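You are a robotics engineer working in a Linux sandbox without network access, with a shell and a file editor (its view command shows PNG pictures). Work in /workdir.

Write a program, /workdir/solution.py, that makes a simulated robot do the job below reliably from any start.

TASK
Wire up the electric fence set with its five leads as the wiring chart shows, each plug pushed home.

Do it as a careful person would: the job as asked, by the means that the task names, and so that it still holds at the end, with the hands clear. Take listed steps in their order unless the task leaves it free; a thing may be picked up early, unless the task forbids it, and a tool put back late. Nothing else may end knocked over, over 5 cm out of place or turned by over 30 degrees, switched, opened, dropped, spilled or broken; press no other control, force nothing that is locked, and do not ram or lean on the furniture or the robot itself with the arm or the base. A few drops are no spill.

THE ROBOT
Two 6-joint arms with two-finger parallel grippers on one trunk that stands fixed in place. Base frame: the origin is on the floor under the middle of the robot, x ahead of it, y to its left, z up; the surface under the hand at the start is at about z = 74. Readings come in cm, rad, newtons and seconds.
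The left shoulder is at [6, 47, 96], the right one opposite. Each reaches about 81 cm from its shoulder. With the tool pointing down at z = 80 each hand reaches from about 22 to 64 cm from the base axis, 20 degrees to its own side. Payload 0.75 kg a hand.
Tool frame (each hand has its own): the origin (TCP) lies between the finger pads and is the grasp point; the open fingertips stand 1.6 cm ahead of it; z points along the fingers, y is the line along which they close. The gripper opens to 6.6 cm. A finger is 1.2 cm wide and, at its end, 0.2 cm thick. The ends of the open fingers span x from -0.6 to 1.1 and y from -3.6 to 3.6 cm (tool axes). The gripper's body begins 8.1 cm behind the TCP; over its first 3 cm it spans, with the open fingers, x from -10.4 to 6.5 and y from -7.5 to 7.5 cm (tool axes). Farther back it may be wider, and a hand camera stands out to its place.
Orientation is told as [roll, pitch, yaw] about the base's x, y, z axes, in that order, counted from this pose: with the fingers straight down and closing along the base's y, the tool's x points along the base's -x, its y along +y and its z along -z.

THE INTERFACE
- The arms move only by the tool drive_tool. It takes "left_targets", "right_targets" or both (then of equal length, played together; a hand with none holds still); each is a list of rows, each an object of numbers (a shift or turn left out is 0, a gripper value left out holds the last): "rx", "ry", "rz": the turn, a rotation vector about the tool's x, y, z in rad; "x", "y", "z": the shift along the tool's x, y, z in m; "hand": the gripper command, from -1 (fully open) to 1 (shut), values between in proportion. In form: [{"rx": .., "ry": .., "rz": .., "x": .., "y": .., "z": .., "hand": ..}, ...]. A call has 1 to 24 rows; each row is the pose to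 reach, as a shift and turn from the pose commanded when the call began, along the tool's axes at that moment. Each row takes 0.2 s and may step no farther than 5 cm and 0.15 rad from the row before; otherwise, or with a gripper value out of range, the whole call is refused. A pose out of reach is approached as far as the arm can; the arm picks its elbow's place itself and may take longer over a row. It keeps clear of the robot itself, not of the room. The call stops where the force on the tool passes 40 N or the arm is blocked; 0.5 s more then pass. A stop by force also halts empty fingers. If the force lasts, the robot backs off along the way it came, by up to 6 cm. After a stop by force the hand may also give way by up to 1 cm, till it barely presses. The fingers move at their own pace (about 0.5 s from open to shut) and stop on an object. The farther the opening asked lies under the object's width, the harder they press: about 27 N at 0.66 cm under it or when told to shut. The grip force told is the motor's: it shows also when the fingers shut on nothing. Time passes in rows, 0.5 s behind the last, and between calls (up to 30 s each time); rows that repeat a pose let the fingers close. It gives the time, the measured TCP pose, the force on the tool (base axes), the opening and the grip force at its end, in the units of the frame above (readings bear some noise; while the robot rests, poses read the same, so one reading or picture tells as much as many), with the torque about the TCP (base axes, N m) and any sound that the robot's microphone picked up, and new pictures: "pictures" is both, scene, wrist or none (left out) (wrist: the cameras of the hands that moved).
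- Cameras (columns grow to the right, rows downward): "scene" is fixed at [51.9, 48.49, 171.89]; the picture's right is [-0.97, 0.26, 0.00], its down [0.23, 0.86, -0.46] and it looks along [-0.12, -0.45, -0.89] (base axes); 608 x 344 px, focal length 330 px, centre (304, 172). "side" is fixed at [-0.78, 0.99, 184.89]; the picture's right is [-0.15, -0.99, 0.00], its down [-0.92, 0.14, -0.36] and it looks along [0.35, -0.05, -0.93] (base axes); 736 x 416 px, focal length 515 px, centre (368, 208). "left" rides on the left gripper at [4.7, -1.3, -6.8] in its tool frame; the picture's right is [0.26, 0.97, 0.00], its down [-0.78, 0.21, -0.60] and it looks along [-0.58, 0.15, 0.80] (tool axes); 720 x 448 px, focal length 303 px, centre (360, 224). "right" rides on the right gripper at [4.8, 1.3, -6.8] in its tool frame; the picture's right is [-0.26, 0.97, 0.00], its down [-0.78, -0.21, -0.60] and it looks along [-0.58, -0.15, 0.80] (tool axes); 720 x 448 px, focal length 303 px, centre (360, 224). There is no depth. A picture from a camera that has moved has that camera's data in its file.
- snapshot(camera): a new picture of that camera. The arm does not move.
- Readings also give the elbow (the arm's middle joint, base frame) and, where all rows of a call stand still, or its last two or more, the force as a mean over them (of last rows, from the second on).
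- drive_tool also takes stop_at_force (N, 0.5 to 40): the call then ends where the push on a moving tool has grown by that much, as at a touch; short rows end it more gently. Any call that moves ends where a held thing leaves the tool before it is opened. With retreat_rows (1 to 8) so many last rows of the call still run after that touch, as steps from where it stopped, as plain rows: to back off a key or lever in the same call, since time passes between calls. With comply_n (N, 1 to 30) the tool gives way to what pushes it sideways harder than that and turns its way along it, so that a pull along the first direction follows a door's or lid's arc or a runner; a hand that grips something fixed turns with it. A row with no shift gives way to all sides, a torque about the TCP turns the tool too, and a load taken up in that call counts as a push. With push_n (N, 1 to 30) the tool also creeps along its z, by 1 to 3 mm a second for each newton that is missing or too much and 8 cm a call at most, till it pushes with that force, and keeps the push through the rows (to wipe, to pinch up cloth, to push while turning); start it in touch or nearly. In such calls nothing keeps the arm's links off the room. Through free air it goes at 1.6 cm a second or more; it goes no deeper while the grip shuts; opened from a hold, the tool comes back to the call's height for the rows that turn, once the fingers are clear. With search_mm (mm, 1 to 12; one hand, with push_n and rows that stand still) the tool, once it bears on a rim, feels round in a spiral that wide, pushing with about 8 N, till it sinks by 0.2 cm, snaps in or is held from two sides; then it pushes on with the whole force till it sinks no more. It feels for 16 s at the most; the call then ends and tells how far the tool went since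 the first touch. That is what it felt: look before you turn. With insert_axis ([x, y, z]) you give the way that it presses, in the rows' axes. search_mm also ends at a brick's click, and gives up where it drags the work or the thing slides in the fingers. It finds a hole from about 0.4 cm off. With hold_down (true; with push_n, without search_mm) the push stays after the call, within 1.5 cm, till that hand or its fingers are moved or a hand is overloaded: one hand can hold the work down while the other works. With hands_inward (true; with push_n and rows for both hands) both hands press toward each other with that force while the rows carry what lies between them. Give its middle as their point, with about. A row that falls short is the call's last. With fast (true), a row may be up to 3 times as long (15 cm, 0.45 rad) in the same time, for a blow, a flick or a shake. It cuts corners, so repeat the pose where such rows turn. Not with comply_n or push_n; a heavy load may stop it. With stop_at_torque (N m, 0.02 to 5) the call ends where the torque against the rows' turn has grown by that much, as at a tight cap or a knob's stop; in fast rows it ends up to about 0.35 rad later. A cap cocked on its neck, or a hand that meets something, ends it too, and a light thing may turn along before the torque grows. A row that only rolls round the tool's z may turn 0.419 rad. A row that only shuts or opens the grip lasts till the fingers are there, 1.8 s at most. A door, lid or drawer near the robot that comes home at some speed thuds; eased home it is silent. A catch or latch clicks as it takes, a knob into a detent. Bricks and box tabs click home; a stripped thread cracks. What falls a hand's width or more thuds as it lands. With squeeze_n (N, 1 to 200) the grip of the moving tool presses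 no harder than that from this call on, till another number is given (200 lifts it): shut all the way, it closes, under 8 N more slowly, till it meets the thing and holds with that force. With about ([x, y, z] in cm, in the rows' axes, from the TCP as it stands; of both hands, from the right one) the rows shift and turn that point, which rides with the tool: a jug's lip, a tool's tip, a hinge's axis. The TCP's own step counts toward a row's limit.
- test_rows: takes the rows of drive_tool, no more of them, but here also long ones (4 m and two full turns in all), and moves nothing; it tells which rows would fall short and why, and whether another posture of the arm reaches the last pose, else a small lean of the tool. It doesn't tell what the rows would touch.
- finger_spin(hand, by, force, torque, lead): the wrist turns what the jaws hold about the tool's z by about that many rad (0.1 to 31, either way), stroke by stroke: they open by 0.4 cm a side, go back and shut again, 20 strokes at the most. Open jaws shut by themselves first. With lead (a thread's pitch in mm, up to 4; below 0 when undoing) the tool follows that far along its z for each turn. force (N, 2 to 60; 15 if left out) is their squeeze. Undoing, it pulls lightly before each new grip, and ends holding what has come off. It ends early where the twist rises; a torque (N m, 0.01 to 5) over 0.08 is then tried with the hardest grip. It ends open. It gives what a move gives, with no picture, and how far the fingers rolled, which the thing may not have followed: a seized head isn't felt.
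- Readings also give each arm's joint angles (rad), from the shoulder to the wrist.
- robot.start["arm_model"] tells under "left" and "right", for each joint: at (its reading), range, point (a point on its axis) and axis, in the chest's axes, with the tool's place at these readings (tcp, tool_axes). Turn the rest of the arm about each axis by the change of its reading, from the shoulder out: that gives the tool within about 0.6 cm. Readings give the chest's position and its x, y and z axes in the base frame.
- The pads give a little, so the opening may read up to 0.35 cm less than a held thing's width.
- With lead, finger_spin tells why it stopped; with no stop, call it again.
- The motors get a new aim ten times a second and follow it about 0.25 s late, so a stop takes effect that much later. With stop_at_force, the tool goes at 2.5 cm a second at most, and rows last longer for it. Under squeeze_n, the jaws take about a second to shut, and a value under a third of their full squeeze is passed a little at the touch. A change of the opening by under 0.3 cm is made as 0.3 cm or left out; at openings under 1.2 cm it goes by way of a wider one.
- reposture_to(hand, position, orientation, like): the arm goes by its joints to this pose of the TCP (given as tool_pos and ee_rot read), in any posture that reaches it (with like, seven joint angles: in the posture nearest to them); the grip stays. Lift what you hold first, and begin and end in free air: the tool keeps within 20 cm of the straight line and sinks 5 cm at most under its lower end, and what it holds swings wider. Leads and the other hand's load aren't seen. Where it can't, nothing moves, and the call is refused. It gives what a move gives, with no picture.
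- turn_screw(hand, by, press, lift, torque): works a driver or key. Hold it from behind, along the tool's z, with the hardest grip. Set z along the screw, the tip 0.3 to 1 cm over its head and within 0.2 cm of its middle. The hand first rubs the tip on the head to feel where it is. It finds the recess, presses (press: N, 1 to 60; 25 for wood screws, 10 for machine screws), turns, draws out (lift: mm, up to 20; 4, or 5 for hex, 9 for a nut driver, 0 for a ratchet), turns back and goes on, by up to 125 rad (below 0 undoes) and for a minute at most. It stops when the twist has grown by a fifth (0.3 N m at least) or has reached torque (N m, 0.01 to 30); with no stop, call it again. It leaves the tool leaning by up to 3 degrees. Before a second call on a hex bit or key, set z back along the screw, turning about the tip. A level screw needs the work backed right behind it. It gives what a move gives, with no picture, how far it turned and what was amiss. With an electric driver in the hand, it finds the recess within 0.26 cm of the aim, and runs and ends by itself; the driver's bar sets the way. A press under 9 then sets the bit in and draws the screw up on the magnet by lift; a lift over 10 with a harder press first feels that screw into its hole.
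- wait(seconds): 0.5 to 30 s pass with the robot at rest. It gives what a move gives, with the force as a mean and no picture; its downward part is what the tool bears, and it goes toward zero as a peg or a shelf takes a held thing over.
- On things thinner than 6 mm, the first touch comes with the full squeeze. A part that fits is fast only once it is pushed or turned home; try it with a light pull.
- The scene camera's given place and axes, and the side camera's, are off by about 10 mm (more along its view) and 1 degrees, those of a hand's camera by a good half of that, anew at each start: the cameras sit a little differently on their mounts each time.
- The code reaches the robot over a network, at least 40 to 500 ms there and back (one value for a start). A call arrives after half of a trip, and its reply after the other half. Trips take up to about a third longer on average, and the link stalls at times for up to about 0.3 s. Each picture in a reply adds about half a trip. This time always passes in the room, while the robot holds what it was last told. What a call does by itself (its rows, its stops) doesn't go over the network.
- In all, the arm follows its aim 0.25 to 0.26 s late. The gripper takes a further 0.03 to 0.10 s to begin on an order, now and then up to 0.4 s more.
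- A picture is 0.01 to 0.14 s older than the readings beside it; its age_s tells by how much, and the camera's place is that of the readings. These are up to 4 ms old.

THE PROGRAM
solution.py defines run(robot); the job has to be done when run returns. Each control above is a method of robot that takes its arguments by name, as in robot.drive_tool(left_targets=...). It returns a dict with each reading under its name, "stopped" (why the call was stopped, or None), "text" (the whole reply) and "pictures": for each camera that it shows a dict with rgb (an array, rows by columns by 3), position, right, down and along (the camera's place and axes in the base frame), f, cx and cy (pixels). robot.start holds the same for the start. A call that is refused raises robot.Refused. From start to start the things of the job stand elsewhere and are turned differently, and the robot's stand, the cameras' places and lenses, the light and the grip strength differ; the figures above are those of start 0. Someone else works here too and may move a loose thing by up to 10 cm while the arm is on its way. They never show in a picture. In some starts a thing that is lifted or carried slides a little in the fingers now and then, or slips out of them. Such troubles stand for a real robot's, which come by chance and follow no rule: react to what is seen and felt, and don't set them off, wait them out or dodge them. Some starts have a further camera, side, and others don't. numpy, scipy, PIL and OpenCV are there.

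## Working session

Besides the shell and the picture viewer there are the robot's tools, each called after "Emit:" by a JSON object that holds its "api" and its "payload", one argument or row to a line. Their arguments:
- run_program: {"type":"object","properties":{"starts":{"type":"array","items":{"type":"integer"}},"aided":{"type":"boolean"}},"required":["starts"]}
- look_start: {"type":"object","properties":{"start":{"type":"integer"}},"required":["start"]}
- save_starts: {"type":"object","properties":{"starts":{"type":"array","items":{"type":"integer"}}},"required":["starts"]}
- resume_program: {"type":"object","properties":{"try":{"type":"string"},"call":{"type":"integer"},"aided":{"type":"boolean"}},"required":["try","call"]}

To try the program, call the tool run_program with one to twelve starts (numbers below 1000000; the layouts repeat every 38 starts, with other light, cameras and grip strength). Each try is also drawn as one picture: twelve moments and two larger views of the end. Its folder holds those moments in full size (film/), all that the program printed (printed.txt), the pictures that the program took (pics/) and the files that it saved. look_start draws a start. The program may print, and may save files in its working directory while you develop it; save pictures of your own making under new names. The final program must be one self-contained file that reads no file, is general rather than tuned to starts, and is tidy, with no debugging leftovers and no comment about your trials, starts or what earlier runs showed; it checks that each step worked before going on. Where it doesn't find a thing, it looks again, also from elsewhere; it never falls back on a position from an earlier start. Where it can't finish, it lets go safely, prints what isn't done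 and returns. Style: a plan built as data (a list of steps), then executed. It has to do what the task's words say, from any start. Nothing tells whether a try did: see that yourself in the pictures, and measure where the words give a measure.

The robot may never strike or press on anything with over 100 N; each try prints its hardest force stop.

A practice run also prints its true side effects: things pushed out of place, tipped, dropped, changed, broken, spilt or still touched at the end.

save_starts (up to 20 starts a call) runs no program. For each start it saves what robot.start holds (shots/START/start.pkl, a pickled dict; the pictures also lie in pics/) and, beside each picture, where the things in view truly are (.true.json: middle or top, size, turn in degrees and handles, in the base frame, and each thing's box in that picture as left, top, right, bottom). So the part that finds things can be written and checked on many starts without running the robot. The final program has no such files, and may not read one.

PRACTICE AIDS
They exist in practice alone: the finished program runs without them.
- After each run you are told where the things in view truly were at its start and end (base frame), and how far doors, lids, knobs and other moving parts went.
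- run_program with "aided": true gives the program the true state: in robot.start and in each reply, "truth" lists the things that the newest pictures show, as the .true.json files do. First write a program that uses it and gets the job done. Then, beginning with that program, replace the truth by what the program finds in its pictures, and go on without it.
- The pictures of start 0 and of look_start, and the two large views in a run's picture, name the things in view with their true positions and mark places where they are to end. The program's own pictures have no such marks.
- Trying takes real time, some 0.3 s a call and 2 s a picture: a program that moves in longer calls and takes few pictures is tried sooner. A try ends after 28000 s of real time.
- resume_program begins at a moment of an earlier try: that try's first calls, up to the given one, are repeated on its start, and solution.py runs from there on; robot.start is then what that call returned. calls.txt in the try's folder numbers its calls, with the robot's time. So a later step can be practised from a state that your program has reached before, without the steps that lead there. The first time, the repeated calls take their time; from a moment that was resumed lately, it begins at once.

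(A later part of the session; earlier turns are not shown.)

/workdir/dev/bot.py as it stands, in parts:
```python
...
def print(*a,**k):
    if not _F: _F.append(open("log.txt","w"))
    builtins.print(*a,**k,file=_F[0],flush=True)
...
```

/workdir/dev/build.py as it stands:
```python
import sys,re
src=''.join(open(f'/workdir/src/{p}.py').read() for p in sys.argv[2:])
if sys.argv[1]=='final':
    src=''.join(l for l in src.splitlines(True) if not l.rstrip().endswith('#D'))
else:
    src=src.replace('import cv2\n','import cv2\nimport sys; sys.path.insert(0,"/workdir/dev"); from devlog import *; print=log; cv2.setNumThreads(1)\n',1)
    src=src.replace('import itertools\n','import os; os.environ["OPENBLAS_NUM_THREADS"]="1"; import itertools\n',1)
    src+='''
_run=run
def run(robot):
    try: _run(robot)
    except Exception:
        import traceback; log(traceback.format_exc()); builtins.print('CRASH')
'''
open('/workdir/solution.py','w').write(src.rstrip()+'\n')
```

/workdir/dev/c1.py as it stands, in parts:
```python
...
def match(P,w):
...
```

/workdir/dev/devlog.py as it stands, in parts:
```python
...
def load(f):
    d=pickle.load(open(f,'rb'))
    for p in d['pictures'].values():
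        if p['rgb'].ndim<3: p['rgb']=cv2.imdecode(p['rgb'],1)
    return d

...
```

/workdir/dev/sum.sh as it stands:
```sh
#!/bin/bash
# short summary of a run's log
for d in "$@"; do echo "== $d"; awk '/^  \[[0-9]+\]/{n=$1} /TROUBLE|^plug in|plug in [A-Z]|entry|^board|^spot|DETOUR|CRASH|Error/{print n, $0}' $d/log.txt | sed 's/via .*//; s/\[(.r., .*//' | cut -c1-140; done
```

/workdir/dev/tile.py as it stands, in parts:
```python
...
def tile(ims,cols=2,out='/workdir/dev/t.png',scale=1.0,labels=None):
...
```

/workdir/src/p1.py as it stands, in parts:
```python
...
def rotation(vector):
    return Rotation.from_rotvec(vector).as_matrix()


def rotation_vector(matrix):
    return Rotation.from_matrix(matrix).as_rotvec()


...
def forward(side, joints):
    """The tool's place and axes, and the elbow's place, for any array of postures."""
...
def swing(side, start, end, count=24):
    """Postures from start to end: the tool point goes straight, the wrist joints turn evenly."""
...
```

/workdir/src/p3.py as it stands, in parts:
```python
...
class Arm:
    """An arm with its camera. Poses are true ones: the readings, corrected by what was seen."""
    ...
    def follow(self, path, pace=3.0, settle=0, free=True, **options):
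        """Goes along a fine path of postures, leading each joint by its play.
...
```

View /workdir/runs/022_start0/film.png

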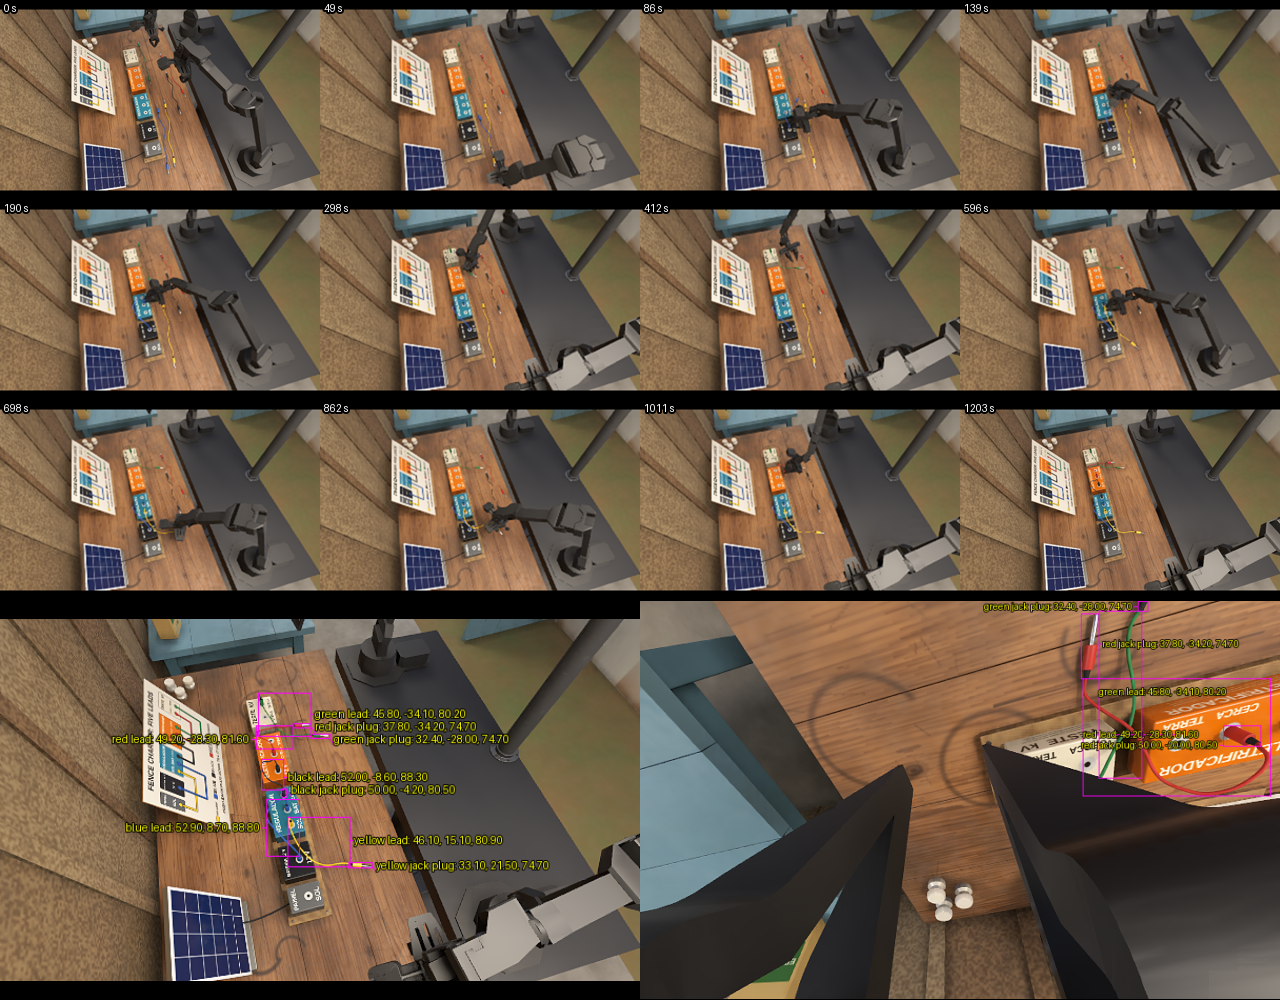

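```bash
cd /workdir && dev/sum.sh runs/022_start2 | grep -v -E "spot|DETOUR"; grep -v candidate runs/022_start0/log.txt | sed -n '/^  \[204\]/,/^  \[219\]/p;/^  \[650\]/,/^  \[653\]/p' | cut -c1-330
```

```text
== runs/022_start2
[12] board [49.89 27.57  0.  ] {'left': array([ 0.54, -0.62,  2.76]), 'right': array([-0.84,  1.15,  0.47])} 
[14] plug in green TESTE TERRA right [ 42.54 -39.56  74.32] 
[58]    entry 0 depth 0.61
[67] green plug in TESTE TERRA: home
[69] plug in green ELETRIFICADOR TERRA right [ 39.62 -23.06  74.22] 
[126] TROUBLE the green plug does not come to lie well
[130] plug in green ELETRIFICADOR TERRA right [ 34.71 -27.7   73.96] 
[186] TROUBLE the green plug does not come to lie well
[190] plug in green ELETRIFICADOR TERRA right [ 34.54 -25.45  74.14] 
[254] TROUBLE the right arm stopped: stopped in row 1 (right hand): the held thing left the tool; the commanded pose is now the measured one
[258] plug in yellow PAINEL SOL left [41.32 30.98 74.44] 
[282]    entry 0 depth 0.32
[292] yellow plug in PAINEL SOL: home
[294] plug in yellow REGULADOR SOL left [38.25 10.58 74.52] 
[356] TROUBLE the yellow plug does not come to lie well
[360] plug in yellow REGULADOR SOL left [34.72 10.8  74.28] 
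[424] TROUBLE the yellow plug does not come to lie well
[428] plug in yellow REGULADOR SOL left [34.98 10.32 74.33] 
[490] TROUBLE the yellow plug does not come to lie well
[493] plug in blue BATERIA 12 V left [31.35 33.15 74.5 ] 
[517]    entry 0 depth 0.86
[526] blue plug in BATERIA 12 V: home
[528] plug in blue REGULADOR BAT left [35.09 -1.35 74.1 ] 
[590] TROUBLE the blue plug does not come to lie well
[594] plug in blue REGULADOR BAT left [34.18  2.31 74.1 ] 
[661] TROUBLE the blue plug does not come to lie well
[665] plug in blue REGULADOR BAT left [33.59  1.77 74.29] 
[729] TROUBLE the blue plug does not come to lie well
[733] plug in red TESTE CERCA right [ 27.24 -48.05  74.66] 
[759]    entry 0 depth 0.75
[768] red plug in TESTE CERCA: NOT home
[770] plug in red ELETRIFICADOR CERCA right [ 34.38 -16.07  74.36] 
[811]    entry 0 depth 0.86
[821] red plug in ELETRIFICADOR CERCA: home
[822] TROUBLE the right arm stopped: out of reach
[825] plug in black ELETRIFICADOR 12 V right [ 27.66 -28.93  74.41] 
[848]    entry 0 depth 0.73
[858] black plug in ELETRIFICADOR 12 V: home
[860] plug in black REGULADOR CARGA right [37.59 -1.24 74.5 ] 
[881] TROUBLE the black plug is no longer where it lay
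[885] plug in black REGULADOR CARGA right [ 37.35 -15.79  74.25] 
[901] TROUBLE the black plug is no longer where it lay
  [204] t=303 r n=1 p=[ 39.56 -24.16  75.79] e=[0.43 0.33 0.56] F=[0 0 2] w=2.77 q=[ 0.62  0.55  1.87 -0.08  0.72  1.44]   
   at grasp, miss along -0.03 across 0.07 up -0.02 Fz 2.5
  [205] t=304 r n=1 p=[ 39.55 -24.14  75.77] e=[-0.01  0.02 -0.02] F=[0 0 0] w=2.77 q=[ 0.62  0.55  1.87 -0.08  0.71  1.44]   
  [206] t=306 r n=4 p=[ 39.6  -24.12  75.77] e=[ 0.04  0.04 -0.02] F=[-2 -1  0] w=1.26 q=[ 0.62  0.55  1.87 -0.07  0.71  1.44]   
  [207] t=307 r n=5 p=[ 39.47 -24.21  78.74] e=[-0.41 -0.42 -1.24] F=[ 0  0 -4] w=1.26 q=[ 0.62  0.48  1.87 -0.06  0.8   1.44] PIC  
   held [ 1.34 -0.16  1.04] s 1.33 n 1.04 angle 90.0 skew 0.6 tip [ 4.37 -0.13  1.04] 0.56
spot [ 34.04 -27.62  74.7 ] [-0.34  0.94  0.  ] cost 2.0
  [208] t=309 r n=4 p=[ 34.64 -28.65  80.94] e=[ 0.15  0.15 -0.22] F=[ 5  4 -3] w=1.26 q=[ 0.58  0.28  2.13 -0.02  0.73  1.76]   
  [209] t=311 r n=5 p=[ 34.61 -28.82  76.67] e=[0.34 0.32 0.9 ] F=[1 1 2] w=1.26 q=[ 0.57  0.39  2.16 -0.02  0.58  1.76]   
  [210] t=312 r n=1 p=[ 34.58 -28.87  76.36] e=[0.03 0.   0.32] F=[-1  1  2] w=1.26 q=[ 0.57  0.4   2.16 -0.02  0.58  1.76]   
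  [211] t=313 r n=1 p=[ 34.6  -28.85  76.05] e=[0.12 0.07 0.33] F=[-1  0  2] w=1.26 q=[ 0.57  0.41  2.16 -0.02  0.57  1.76]   
  [212] t=314 r n=1 p=[ 34.6  -28.87  75.83] e=[0.1  0.03 0.42] F=[1 0 3] w=1.26 q=[ 0.57  0.41  2.16 -0.02  0.56  1.76]   
  [213] t=314 r n=1 p=[ 34.59 -28.87  75.68] e=[0.09 0.02 0.48] F=[-3 -1  9] w=1.26 q=[ 0.57  0.42  2.16 -0.03  0.56  1.76]   
  [214] t=315 r n=1 p=[ 34.63 -28.86  75.66] e=[0.13 0.04 0.61] F=[-4 -3 13] w=1.26 q=[ 0.57  0.42  2.16 -0.03  0.56  1.76]   
  [215] t=316 r n=1 p=[ 34.64 -28.83  75.66] e=[0.01 0.03 0.  ] F=[-1  1  8] w=1.26 q=[ 0.57  0.42  2.16 -0.02  0.56  1.76]   
  [216] t=318 r n=3 p=[ 34.69 -28.83  75.65] e=[ 0.06  0.03 -0.01] F=[1 0 1] w=2.77 q=[ 0.57  0.42  2.16 -0.02  0.55  1.76]   
  [217] t=319 r n=3 p=[ 34.37 -29.09  78.96] e=[-0.64 -0.55 -1.29] F=[-1  0 -3] w=2.77 q=[ 0.57  0.32  2.16 -0.02  0.67  1.76]   
grasp [55.  0.] 1 cost 0.8 direct
  [218] t=321 r n=8 p=[ 35.54 -31.24  80.45] e=[0.61 0.25 0.83] F=[1 0 1] w=2.77 q=[0.15 0.39 2.14 0.76 0.93 0.75] PIC  
   refind [ 33.47 -27.94  74.49] [-0.95  0.31 -0.  ] moved [-1.02  0.92 -0.21] 0.59 2
grasp [90.  0.] 1 cost 6.0 DETOUR
  [219] t=324 r n=11 p=[ 33.19 -28.08  80.32] e=[-0.16 -0.22 -0.63] F=[ 5  3 -4] w=2.77 q=[ 0.62  0.28  2.16 -0.03  0.72  0.92] PIC  
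  [650] t=953 r n=4 p=[ 28.2  -36.67  75.54] e=[-0.21  0.   -0.01] F=[-3  3  7] w=1.26 q=[ 0.85  0.49  2.31 -0.69  0.89 -0.36]   
  [651] t=955 r n=5 p=[ 28.14 -36.7   78.74] e=[-0.01  0.15 -0.6 ] F=[ 3  3 -5] w=1.26 q=[ 0.85  0.37  2.32 -0.63  0.97 -0.44] PIC  
   held [1.27 0.07 2.12] s 2.28 n 0.95 angle 53.6 skew 0.2 tip [3.71 0.08 3.91] 0.51
  [652] t=959 r n=21 p=[ 33.8  -39.13  84.96] e=[-2.94  1.65 -2.57] F=[ 4  3 -3] w=1.26 q=[ 0.27 -0.16  2.71  0.29  0.01 -0.49]   right hand out of reach, approached as far as the arm can: row 17 (row 17: the arm can't take that pose from this posture; short by 0.8 cm and 0.105 rad)
TROUBLE the right arm stopped: out of reach
  [653] t=961 r n=4 p=[ 27.83 -39.43  86.27] e=[ 0.18 -0.22  0.22] F=[ 6  1 -5] w=1.26 q=[ 0.34 -0.45  2.88 -0.03  0.11 -0.12]   
```

```bash
cd /workdir && grep -v candidate runs/022_start2/log.txt | sed -n '/^  \[252\]/,/^  \[257\]/p;/^  \[745\]/,/^  \[770\]/p;/^  \[821\]/,/^  \[823\]/p' | sed 's/q=\[[^]]*\]//' | cut -c1-250; grep -E "^  \[(66[3-5])\]" runs/022_start0/log.txt | cut -c1-300;  grep -E "^  \[(82[0-2])\]" runs/022_start2/log.txt | cut -c1-140
```

```text
  [252] t=371 r n=1 p=[ 47.56 -25.78  85.88] e=[0.27 0.1  0.43] F=[2 1 2] w=1.08    
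   miss [-0.39 -0.22 -2.46]
  [253] t=372 r n=1 p=[ 47.51 -25.85  85.52] e=[0.27 0.09 0.51] F=[0 0 2] w=1.08    
   miss [0.22 0.79 1.18] held back 0.00
  [254] t=373 r n=1 p=[ 47.49 -25.88  85.13] e=[0.25 0.17 0.47] F=[0 0 2] w=0.0   stopped in row 1 (right hand): the held thing left the tool; the commanded pose is now the measured one stopped in row 1 (right hand): the held thing left the tool; the
TROUBLE the right arm stopped: stopped in row 1 (right hand): the held thing left the tool; the commanded pose is now the measured one
  [255] t=374 r n=3 p=[ 47.49 -25.93  85.1 ] e=[ 0.   -0.05 -0.03] F=[ 0  0 -1] w=2.8    
  [256] t=375 r n=2 p=[ 47.4  -25.93  88.57] e=[ 0.04  0.07 -0.89] F=[ 3  3 -4] w=2.8    
  [257] t=379 r n=16 p=[ 33.92 -50.1  103.83] e=[-0.25  0.05  0.03] F=[-4  2 -3] w=2.8    
  [745] t=1074 r n=3 p=[ 44.14 -34.57  87.05] e=[-0.13 -0.13  0.16] F=[-4 -3  2] w=1.26  PIC  
   held [ 0.96 -0.08  2.17] s 1.95 n 1.34 angle 58.3 skew -0.2 tip [ 3.53 -0.09  3.76] 0.52
   ring [ 50.67 -37.35  81.73] moved [ 0.5  -0.92  1.43] tilt [1.86 0.7 ] 0.40
  [746] t=1076 r n=6 p=[ 47.84 -35.79  87.5 ] e=[-0.14  0.15  0.15] F=[-4  0  2] w=1.26  PIC  
   held [ 0.97 -0.1   2.2 ] s 1.97 n 1.37 angle 58.7 skew -0.1 tip [ 3.56 -0.11  3.77] 0.46
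   ring [ 50.81 -37.16  81.9 ] moved [-0.03  0.13 -0.01] tilt [1.89 1.38] 0.37
  [747] t=1078 r n=3 p=[ 49.33 -36.89  87.33] e=[-0.33  0.11  0.24] F=[-5 -1  2] w=1.26    
  [748] t=1079 r n=2 p=[ 49.65 -37.05  87.23] e=[-0.02 -0.07  0.29] F=[-5 -1  1] w=1.26  PIC  
   held [ 0.97 -0.1   2.18] s 1.95 n 1.37 angle 58.9 skew 0.0 tip [ 3.56 -0.1   3.75] 0.45
   last look [0.04 0.02 0.07] 0.19
  [749] t=1080 r n=1 p=[ 49.65 -37.02  87.06] e=[ 0.04 -0.09  0.36] F=[-4 -1  2] w=1.26    
   miss [-0.07  0.75 -0.74]
  [750] t=1081 r n=1 p=[ 49.6  -37.13  86.89] e=[ 0.01 -0.2   0.38] F=[-5 -2  2] w=1.26    
   miss [0.73 2.21 1.02]
  [751] t=1082 r n=1 p=[ 49.8  -36.96  86.87] e=[ 0.04 -0.1   0.39] F=[-4 -2  2] w=1.26    
   miss [-1.14  0.21  1.26]
  [752] t=1082 r n=1 p=[ 49.83 -36.92  86.91] e=[0.43 0.05 0.73] F=[-2 -1  1] w=1.26    
   miss [-1.66  0.06  0.8 ]
  [753] t=1083 r n=1 p=[ 49.91 -36.7   87.02] e=[ 0.3   0.16 -0.34] F=[ 4  1 -2] w=1.26    
   miss [-2.91 -2.42 -0.41]
  [754] t=1084 r n=1 p=[ 49.65 -36.78  86.87] e=[ 0.01  0.27 -0.6 ] F=[ 4  2 -2] w=1.26    
   miss [-0.32 -1.42  1.08]
  [755] t=1085 r n=1 p=[ 49.66 -36.99  86.87] e=[0.29 0.04 0.91] F=[ 1 -1  2] w=1.26    
   miss [-0.55  0.9   1.05] held back 0.12
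  [756] t=1085 r n=1 p=[ 49.65 -37.    86.64] e=[0.25 0.21 0.65] F=[0 0 3] w=1.26    
   miss [-0.46  1.14  3.34] held back 0.01
  [757] t=1086 r n=1 p=[ 49.68 -36.98  86.56] e=[0.26 0.24 0.78] F=[1 1 3] w=1.26    
   miss [-0.87  1.03  4.11] held back 0.06
  [758] t=1087 r n=1 p=[ 49.68 -37.    86.4 ] e=[0.24 0.21 0.7 ] F=[1 0 3] w=1.26    
   miss [-0.87  1.27  5.71] held back 0.02
  [759] t=1088 r n=1 p=[ 49.63 -37.04  86.22] e=[0.19 0.14 0.67] F=[1 0 3] w=1.26    
   miss [-0.22  1.71  7.55] held back 0.00
   entry 0 depth 0.75
  [760] t=1088 r n=1 p=[ 49.62 -37.05  86.21] e=[0.2  0.14 0.66] F=[0 0 2] w=1.26  PIC  
  [761] t=1092 r n=15 p=[ 50.37 -36.97  85.11] e=[ 0.95  0.22 -0.44] F=[-4 -2 23] w=1.26    
   push 18 front over hole [ 8.67 -0.61 12.62] False
  [762] t=1096 r n=15 p=[ 50.66 -36.98  84.12] e=[ 0.36  0.02 -0.45] F=[ 5 -1 26] w=1.28    
   push 24 front over hole [12.19 -0.57  3.22] False
  [763] t=1097 r n=15 p=[ 50.13 -37.12  82.16] e=[-0.48 -0.13 -1.45] F=[0 1 1] w=0.48   stopped in row 6 (right hand): the force on the tool passed its limit at 40 N (the readings are from after the stop); the commanded pose is now the measured one s
   push 28 front over hole [  6.57  -2.03 -16.64] False
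  [764] t=1099 r n=8 p=[ 50.18 -37.05  82.15] e=[0.07 0.06 0.46] F=[-2  0  4] w=0.48    stops so far: 1, the hardest at 40 N
  [765] t=1100 r n=1 p=[ 50.18 -37.05  82.15] e=[ 0.02 -0.01  0.47] F=[-2 -1  6] w=0.48  PIC  
  [766] t=1102 r n=3 p=[ 50.2  -37.04  82.18] e=[0.04 0.   0.5 ] F=[-2  0  0] w=2.58    
  [767] t=1103 r n=3 p=[ 48.72 -37.13  82.81] e=[-0.01 -0.15 -1.  ] F=[ 3  1 -6] w=2.58    
  [768] t=1104 r n=4 p=[ 44.3  -37.31  85.31] e=[ 0.11 -0.19 -0.21] F=[ 4  0 -5] w=2.58  PIC  
   truth [('red', [33.5, -16.1, 74.7], -120.0, 82), ('red', [54.5, -36.9, 80.9], 150.0, 90)]
red plug in TESTE CERCA: NOT home
  [769] t=1108 r n=16 p=[ 26.99 -26.23 104.72] e=[-0.69 -0.23  0.23] F=[-4 -3 -4] w=1.28  PIC  
  [770] t=1111 r n=7 p=[ 33.6  -15.91  88.66] e=[-0.3  -0.18  0.25] F=[-3 -5  0] w=1.28  PIC  
  [821] t=1187 r n=4 p=[ 43.1  -20.02  85.85] e=[ 0.35  0.02 -0.34] F=[ 4  5 -4] w=2.56  PIC  
   truth [('red', [50.0, -20.0, 80.5], -81.0, 1), ('red', [58.4, -33.7, 74.7], 148.0, 90)]
red plug in ELETRIFICADOR CERCA: home
  [822] t=1190 r n=20 p=[ 37.24 -18.64  92.64] e=[ 11.39  -2.98 -11.62] F=[ 1  3 -2] w=1.26  PIC  right hand out of reach, approached as far as the arm can: row 8 (row 8: the arm can't take that pose from this posture; short by 1.6 cm and 0.105 rad) 
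TROUBLE the right arm stopped: out of reach
  [823] t=1191 r n=3 p=[ 37.2  -18.62  92.8 ] e=[-0.04  0.02  0.16] F=[1 3 0] w=2.76    
  [663] t=977 r n=4 p=[ 29.51 -42.82  75.53] e=[-0.01  0.04 -0.02] F=[2 3 5] w=1.26 q=[ 0.37  0.56  2.12 -0.26  1.09 -0.18]   
  [664] t=978 r n=5 p=[ 29.29 -42.91  78.61] e=[-0.1  -0.1  -0.75] F=[ 5  2 -4] w=1.26 q=[ 0.37  0.46  2.13 -0.25  1.17 -0.2 ] PIC  
  [665] t=982 r n=15 p=[ 34.57 -41.34  85.28] e=[-2.18 -0.37 -1.87] F=[ 5  1 -3] w=1.26 q=[ 0.2  -0.17  2.7  -0.08  0.02 -0.11]   right hand out of reach, approached as far as the arm can: row 12 (row 12: the arm can't take that pose from this posture; short by 0.5 cm and 0.052 rad)
  [820] t=1186 r n=2 p=[ 47.27 -20.02  83.37] e=[-0.44  0.02 -0.8 ] F=[-1  0 -3] w=2.56 q=[ 0.86  0.55  2.06  1.2  -0.82 -0.57]   
  [821] t=1187 r n=4 p=[ 43.1  -20.02  85.85] e=[ 0.35  0.02 -0.34] F=[ 4  5 -4] w=2.56 q=[ 0.96  0.43  2.17  1.3  -0.87 -0.59] PIC  
  [822] t=1190 r n=20 p=[ 37.24 -18.64  92.64] e=[ 11.39  -2.98 -11.62] F=[ 1  3 -2] w=1.26 q=[ 0.74 -0.03  2.34  1.07 -0.01 -0.33] PIC  rig
```

```bash
cd /workdir && python - <<'E'
import re,glob,numpy as np
np.set_printoptions(precision=2,suppress=True)
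for f in sorted(glob.glob('runs/02[12]*/log.txt')):
    last={}
    for l in open(f):
        m=re.match(r'\s+\[(\d+)\] t=\d+ (\w) n=(\d+).*q=\[([^]]*)\]',l)
        if m:
            q=np.array(m.group(4).split(),float); h=m.group(2)
            if h in last and (last[h][4]*q[4]<0 or 'reach' in l): print(f[5:15],m.group(1),h,m.group(3),last[h],q,'FAIL' if 'reach' in l else '')
            last[h]=q
E
```

```text
022_start0 173 r 19 [ 0.09  0.45  2.08 -0.74  0.78 -0.97] [-0.84  0.01  2.89 -1.43 -1.06  0.26] 
022_start0 198 r 17 [ 0.23  0.26  2.66  0.26 -0.89 -0.14] [ 0.46  0.01  1.6  -0.01  1.6   0.14] 
022_start0 652 r 21 [ 0.85  0.37  2.32 -0.63  0.97 -0.44] [ 0.27 -0.16  2.71  0.29  0.01 -0.49] FAIL
022_start0 665 r 15 [ 0.37  0.46  2.13 -0.25  1.17 -0.2 ] [ 0.2  -0.17  2.7  -0.08  0.02 -0.11] FAIL
022_start2 39 r 23 [ 0.62  0.42  2.18 -0.6   0.97 -0.53] [ 0.48 -0.22  2.93  1.22 -0.74 -0.46] 
022_start2 68 r 17 [ 0.26  0.22  2.68  0.33 -0.86 -0.1 ] [ 0.5  -0.04  1.66  0.01  1.56  0.24] 
022_start2 245 r 16 [0.32 0.46 2.02 0.54 0.98 0.22] [ 0.86  0.3   2.37  1.11 -0.9  -0.45] 
022_start2 257 r 16 [ 0.76  0.36  2.24  1.09 -0.85 -0.54] [-0.14 -0.27  1.93  0.04  1.46 -0.14] 
022_start2 266 l 21 [ 0.65  0.6   1.77 -0.48  1.11 -0.75] [ 1.   -0.05  2.86  1.13 -0.86 -0.31] 
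022_start2 293 l 17 [ 0.74  0.32  2.4   0.99 -0.77 -0.45] [0.82 0.27 1.26 0.04 1.67 0.53] 
022_start2 743 r 19 [ 0.43  0.25  2.53 -0.71  0.8  -0.41] [ 0.47  0.1   2.56  0.74 -0.56 -0.36] 
022_start2 769 r 16 [ 0.45  0.25  2.55  0.62 -0.76 -0.24] [ 0.77 -0.19  1.83  0.01  1.53  0.51] 
022_start2 798 r 18 [0.5  0.51 1.95 0.67 0.91 0.86] [ 0.94  0.37  2.16  1.37 -0.82 -0.69] 
022_start2 822 r 20 [ 0.96  0.43  2.17  1.3  -0.87 -0.59] [ 0.74 -0.03  2.34  1.07 -0.01 -0.33] FAIL
```

```bash
cd /workdir && cat > src/x_sing.py <<'E'


def run(robot):
    arm = Arm(robot, "right")
    q = np.array([0.5, -0.05, 2.2, 0.6, 0.4, -0.3])
    arm.follow(swing("right", arm.joints, q))
    origin, frame, _ = forward("right", arm.aim)
    def test(path, off=np.zeros(3)):
        places, axes, _ = forward("right", np.array(path))
        axes = axes @ rotation(off)
        moves = np.hstack([(places - origin) @ frame / 100, rotation_vector(frame.T @ axes)])
        rows = [dict(zip(("x", "y", "z", "rx", "ry", "rz"), move)) for move in moves.tolist()]
        return robot.test_rows(right_targets=rows)
    first = True
    for rate4 in (0, 1, 2):
        for off in (0, 0.02, 0.05):
            out = ""
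            for phase in np.arange(0, 1, 0.125):
                s = (np.arange(1, 10) - phase) * 0.1
                path = arm.aim + s[:, None] * [0.1, 0, 0.1, rate4, -1, -rate4]
                r = test(path, np.array([off, 0, 0]))
                if first: log(list(r), r["text"]); first = False
                bad = "short" in r["text"] and "can't" in r["text"]
                out += " %.3f%s" % (path[abs(path[:, 4]).argmin(), 4], "X" if bad else " ")
                if bad: last = r["text"]
            log(rate4, off, out)
    log(last)
E
python dev/build.py dev p1 p2 p3 x_sing
```

```text
(no output)
```

Emit:
{"api": "run_program", "payload": {
  "starts": [0]
}}

```text
start 0: the program ran to its end; ended at 10 s after 73 calls; force stops 0; side effects: none; picture: runs/023_start0/film.png
truly, at the start (base frame, cm): yellow lead middle [39.0, 19.0, 74.3]; yellow jack plug middle [41.3, 36.5, 74.7], turned 172.0 degrees; yellow jack plug middle [36.7, 1.5, 74.7], turned 172.0 degrees; blue lead middle [43.2, 21.0, 74.3]; blue jack plug middle [45.6, 38.7, 74.7], turned 174.0 degrees; blue jack plug middle [42.0, 3.4, 74.7], turned 174.0 degrees; black lead middle [29.2, -7.1, 74.3]; black jack plug middle [29.1, 7.1, 74.7], turned -180.0 degrees; black jack plug middle [29.3, -21.3, 74.7], turned -180.0 degrees; red lead middle [25.7, -21.3, 74.3]; red jack plug middle [22.8, -3.8, 74.7], turned -171.0 degrees; red jack plug middle [28.6, -38.7, 74.7], turned -171.0 degrees; green lead middle [42.4, -37.1, 74.3]; green jack plug middle [42.1, -19.4, 74.7], turned -179.0 degrees; green jack plug middle [42.7, -54.8, 74.7], turned -179.0 degrees; wiring chart middle [75.1, -20.2, 87.4], turned -91.0 degrees
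truly, at the end (base frame, cm): yellow lead middle [39.0, 19.0, 74.3]; yellow jack plug middle [41.3, 36.5, 74.7], turned 172.0 degrees; yellow jack plug middle [36.7, 1.5, 74.7], turned 172.0 degrees; blue lead middle [43.2, 21.0, 74.3]; blue jack plug middle [45.6, 38.7, 74.7], turned 174.0 degrees; blue jack plug middle [42.0, 3.4, 74.7], turned 174.0 degrees; black lead middle [29.2, -7.1, 74.3]; black jack plug middle [29.1, 7.1, 74.7], turned -180.0 degrees; black jack plug middle [29.3, -21.3, 74.7], turned -180.0 degrees; red lead middle [25.7, -21.3, 74.3]; red jack plug middle [22.8, -3.8, 74.7], turned -171.0 degrees; red jack plug middle [28.6, -38.7, 74.7], turned -171.0 degrees; green lead middle [42.4, -37.1, 74.3]; green jack plug middle [42.1, -19.4, 74.7], turned -179.0 degrees; green jack plug middle [42.7, -54.8, 74.7], turned -179.0 degrees; wiring chart middle [75.1, -20.2, 87.4], turned -91.0 degrees
```

```bash
cd /workdir && cut -c1-900 runs/023_start0/log.txt
```

```text
  [1] t=2 r n=8 p=[ 40.28 -23.21  94.42] e=[0.18 0.05 0.82] F=[ 1 -1  2] w=6.59 q=[ 0.5  -0.05  2.2   0.59  0.41 -0.29]   
['stopped', 'text', 'every row is in reach', 'pictures'] every row is in reach
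0 0  0.006  0.018  0.031  0.043  -0.044  -0.032  -0.019  -0.007 
0 0.02  0.006X 0.018X 0.031X 0.043X -0.044X -0.032X -0.019X -0.007X
0 0.05  0.006X 0.018X 0.031X 0.043X -0.044X -0.032X -0.019X -0.007X
1 0  0.006  0.018  0.031  0.043  -0.044  -0.032  -0.019  -0.007 
1 0.02  0.006X 0.018  0.031X 0.043X -0.044X -0.032X -0.019X -0.007X
1 0.05  0.006X 0.018X 0.031X 0.043X -0.044X -0.032X -0.019X -0.007X
2 0  0.006  0.018  0.031  0.043  -0.044  -0.032  -0.019  -0.007X
2 0.02  0.006  0.018  0.031  0.043  -0.044  -0.032X -0.019X -0.007 
2 0.05  0.006X 0.018X 0.031X 0.043X -0.044X -0.032X -0.019X -0.007X
right hand would fall short: row 5, 6, 7, 8 (row 5: the arm can't take that pose from this posture; short by 1.3 cm and 0.087 rad; another posture of the arm reaches the last pose)
```

```bash
cd /workdir/dev && grep -h -B3 -A0 "ring " ../runs/022_start0/log.txt ../runs/022_start2/log.txt | grep -E "ring |PIC" | sed 's/e=.*//' | awk '/PIC|^  \[/{n=$1} /ring/{print n,$0}' | cut -c1-110 | head -50; python - <<'E'
from dv import *
ims=[];L=[]
for s,ns in((2,(745,746,748)),(2,(43,44,46)),(0,(176,177,179))):
    for n in ns:
        try: d=load(f'../runs/022_start{s}/d/{n:04d}.pkl')
        except FileNotFoundError: print(s,n); continue
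        ims.append(d['pictures'][d['side']]['rgb'][:170,220:480]); L.append(f'{s}:{n}')
tile(ims,3,scale=1.9,labels=L)
E
```

```text
[43]    ring [49.1  16.46 79.78] moved [-1.04 -0.42 -0.52] tilt [1.57 0.36] 0.84
[44]    ring [49.37 16.59 79.92] moved [ 0.07  0.08 -0.  ] tilt [-0.02  0.07] 0.84
[58]    ring [49.39 16.57 79.9 ] moved [ 0.01 -0.06 -0.01] tilt [0.11 0.  ] 0.96
[118]    ring [49.36  0.31 79.81] moved [-0.74 -0.58 -0.49] tilt [0.71 0.75] 0.94
[119]    ring [49.49  0.47 79.94] moved [0.04 0.06 0.04] tilt [ 0.22 -0.01] 0.90
[136]    ring [49.51  0.5  79.95] moved [ 0.01 -0.03 -0.  ] tilt [-0.03 -0.14] 0.94
[175]    ring [ 49.81 -42.81  80.38] moved [-0.19 -0.2   0.08] tilt [-0.06  1.86] 0.49
[176]    ring [ 49.77 -42.45  80.35] moved [-0.03  0.14  0.03] tilt [0.38 0.17] 0.45
[399]    ring [49.1   5.57 79.82] moved [-1.01 -0.51 -0.48] tilt [1.26 0.57] 0.94
[400]    ring [49.41  5.72 79.93] moved [ 0.15  0.07 -0.01] tilt [-0.07  0.02] 0.89
[413]    ring [49.39  5.72 79.91] moved [ 0.01 -0.08 -0.02] tilt [0.13 0.14] 0.96
[429]    ring [49.44  5.74 79.93] moved [ 0.07 -0.08  0.03] tilt [ 0.03 -0.11] 0.93
[683]    ring [ 49.93 -20.38  80.62] moved [-0.13 -0.27  0.32] tilt [-0.69  2.15] 0.75
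[684]    ring [ 49.85 -20.04  80.48] moved [0.01 0.09 0.  ] tilt [ 0.09 -0.04] 0.81
[729]    ring [49.85 -4.59 80.6 ] moved [-0.24 -0.28  0.3 ] tilt [-0.68  2.01] 0.73
[730]    ring [49.82 -4.3  80.42] moved [ 0.04  0.06 -0.03] tilt [0.09 0.06] 0.78
[747]    ring [49.83 -4.28 80.45] moved [-0.05 -0.03  0.  ] tilt [-0.13  0.23] 0.88
[760]    ring [49.79 -4.27 80.45] moved [-0.05 -0.02 -0.02] tilt [ 0.12 -0.13] 0.73
[793]    ring [ 49.86 -13.71  80.62] moved [-0.21 -0.29  0.32] tilt [-0.71  2.01] 0.81
[794]    ring [ 49.84 -13.35  80.47] moved [ 0.06  0.11 -0.01] tilt [0.06 0.26] 0.84
[41]    ring [ 50.04 -42.79  80.43] moved [-0.15 -0.36  0.13] tilt [-0.25  0.61] 0.40
[42]    ring [ 49.92 -42.68  80.46] moved [-0.09  0.03  0.08] tilt [0.02 0.06] 0.44
[246]    ring [ 49.75 -25.99  80.46] moved [-0.37 -0.35  0.16] tilt [-0.32  0.29] 0.75
[247]    ring [ 49.73 -25.87  80.38] moved [ 0.02  0.08 -0.03] tilt [-0.05  0.11] 0.92
[268]    ring [49.91 28.7  80.43] moved [0.02 1.13 0.13] tilt [-0.24 -2.55] 0.93
[269]    ring [50.07 28.29 80.27] moved [ 0.2  -0.13 -0.01] tilt [-0.09 -0.24] 0.94
[504]    ring [49.91 18.16 80.46] moved [-0.03  1.09  0.16] tilt [-0.33 -2.65] 0.95
[505]    ring [50.06 17.69 80.26] moved [ 0.2  -0.15 -0.05] tilt [ 0.04 -0.16] 0.88
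[745]    ring [ 50.67 -37.35  81.73] moved [ 0.5  -0.92  1.43] tilt [1.86 0.7 ] 0.40
[746]    ring [ 50.81 -37.16  81.9 ] moved [-0.03  0.13 -0.01] tilt [1.89 1.38] 0.37
[799]    ring [ 49.61 -20.32  80.46] moved [-0.49 -0.39  0.16] tilt [0.08 0.5 ] 0.77
[800]    ring [ 49.7  -20.28  80.44] moved [ 0.08 -0.02 -0.01] tilt [0.05 0.13] 0.83
[836]    ring [ 49.3  -12.81  79.92] moved [-0.76  0.42 -0.38] tilt [ 1.57 -0.37] 0.69
[837]    ring [ 49.48 -12.87  80.08] moved [-0.01 -0.01  0.  ] tilt [ 0.05 -0.22] 0.82
2 43
2 46
0 177
0 179
```

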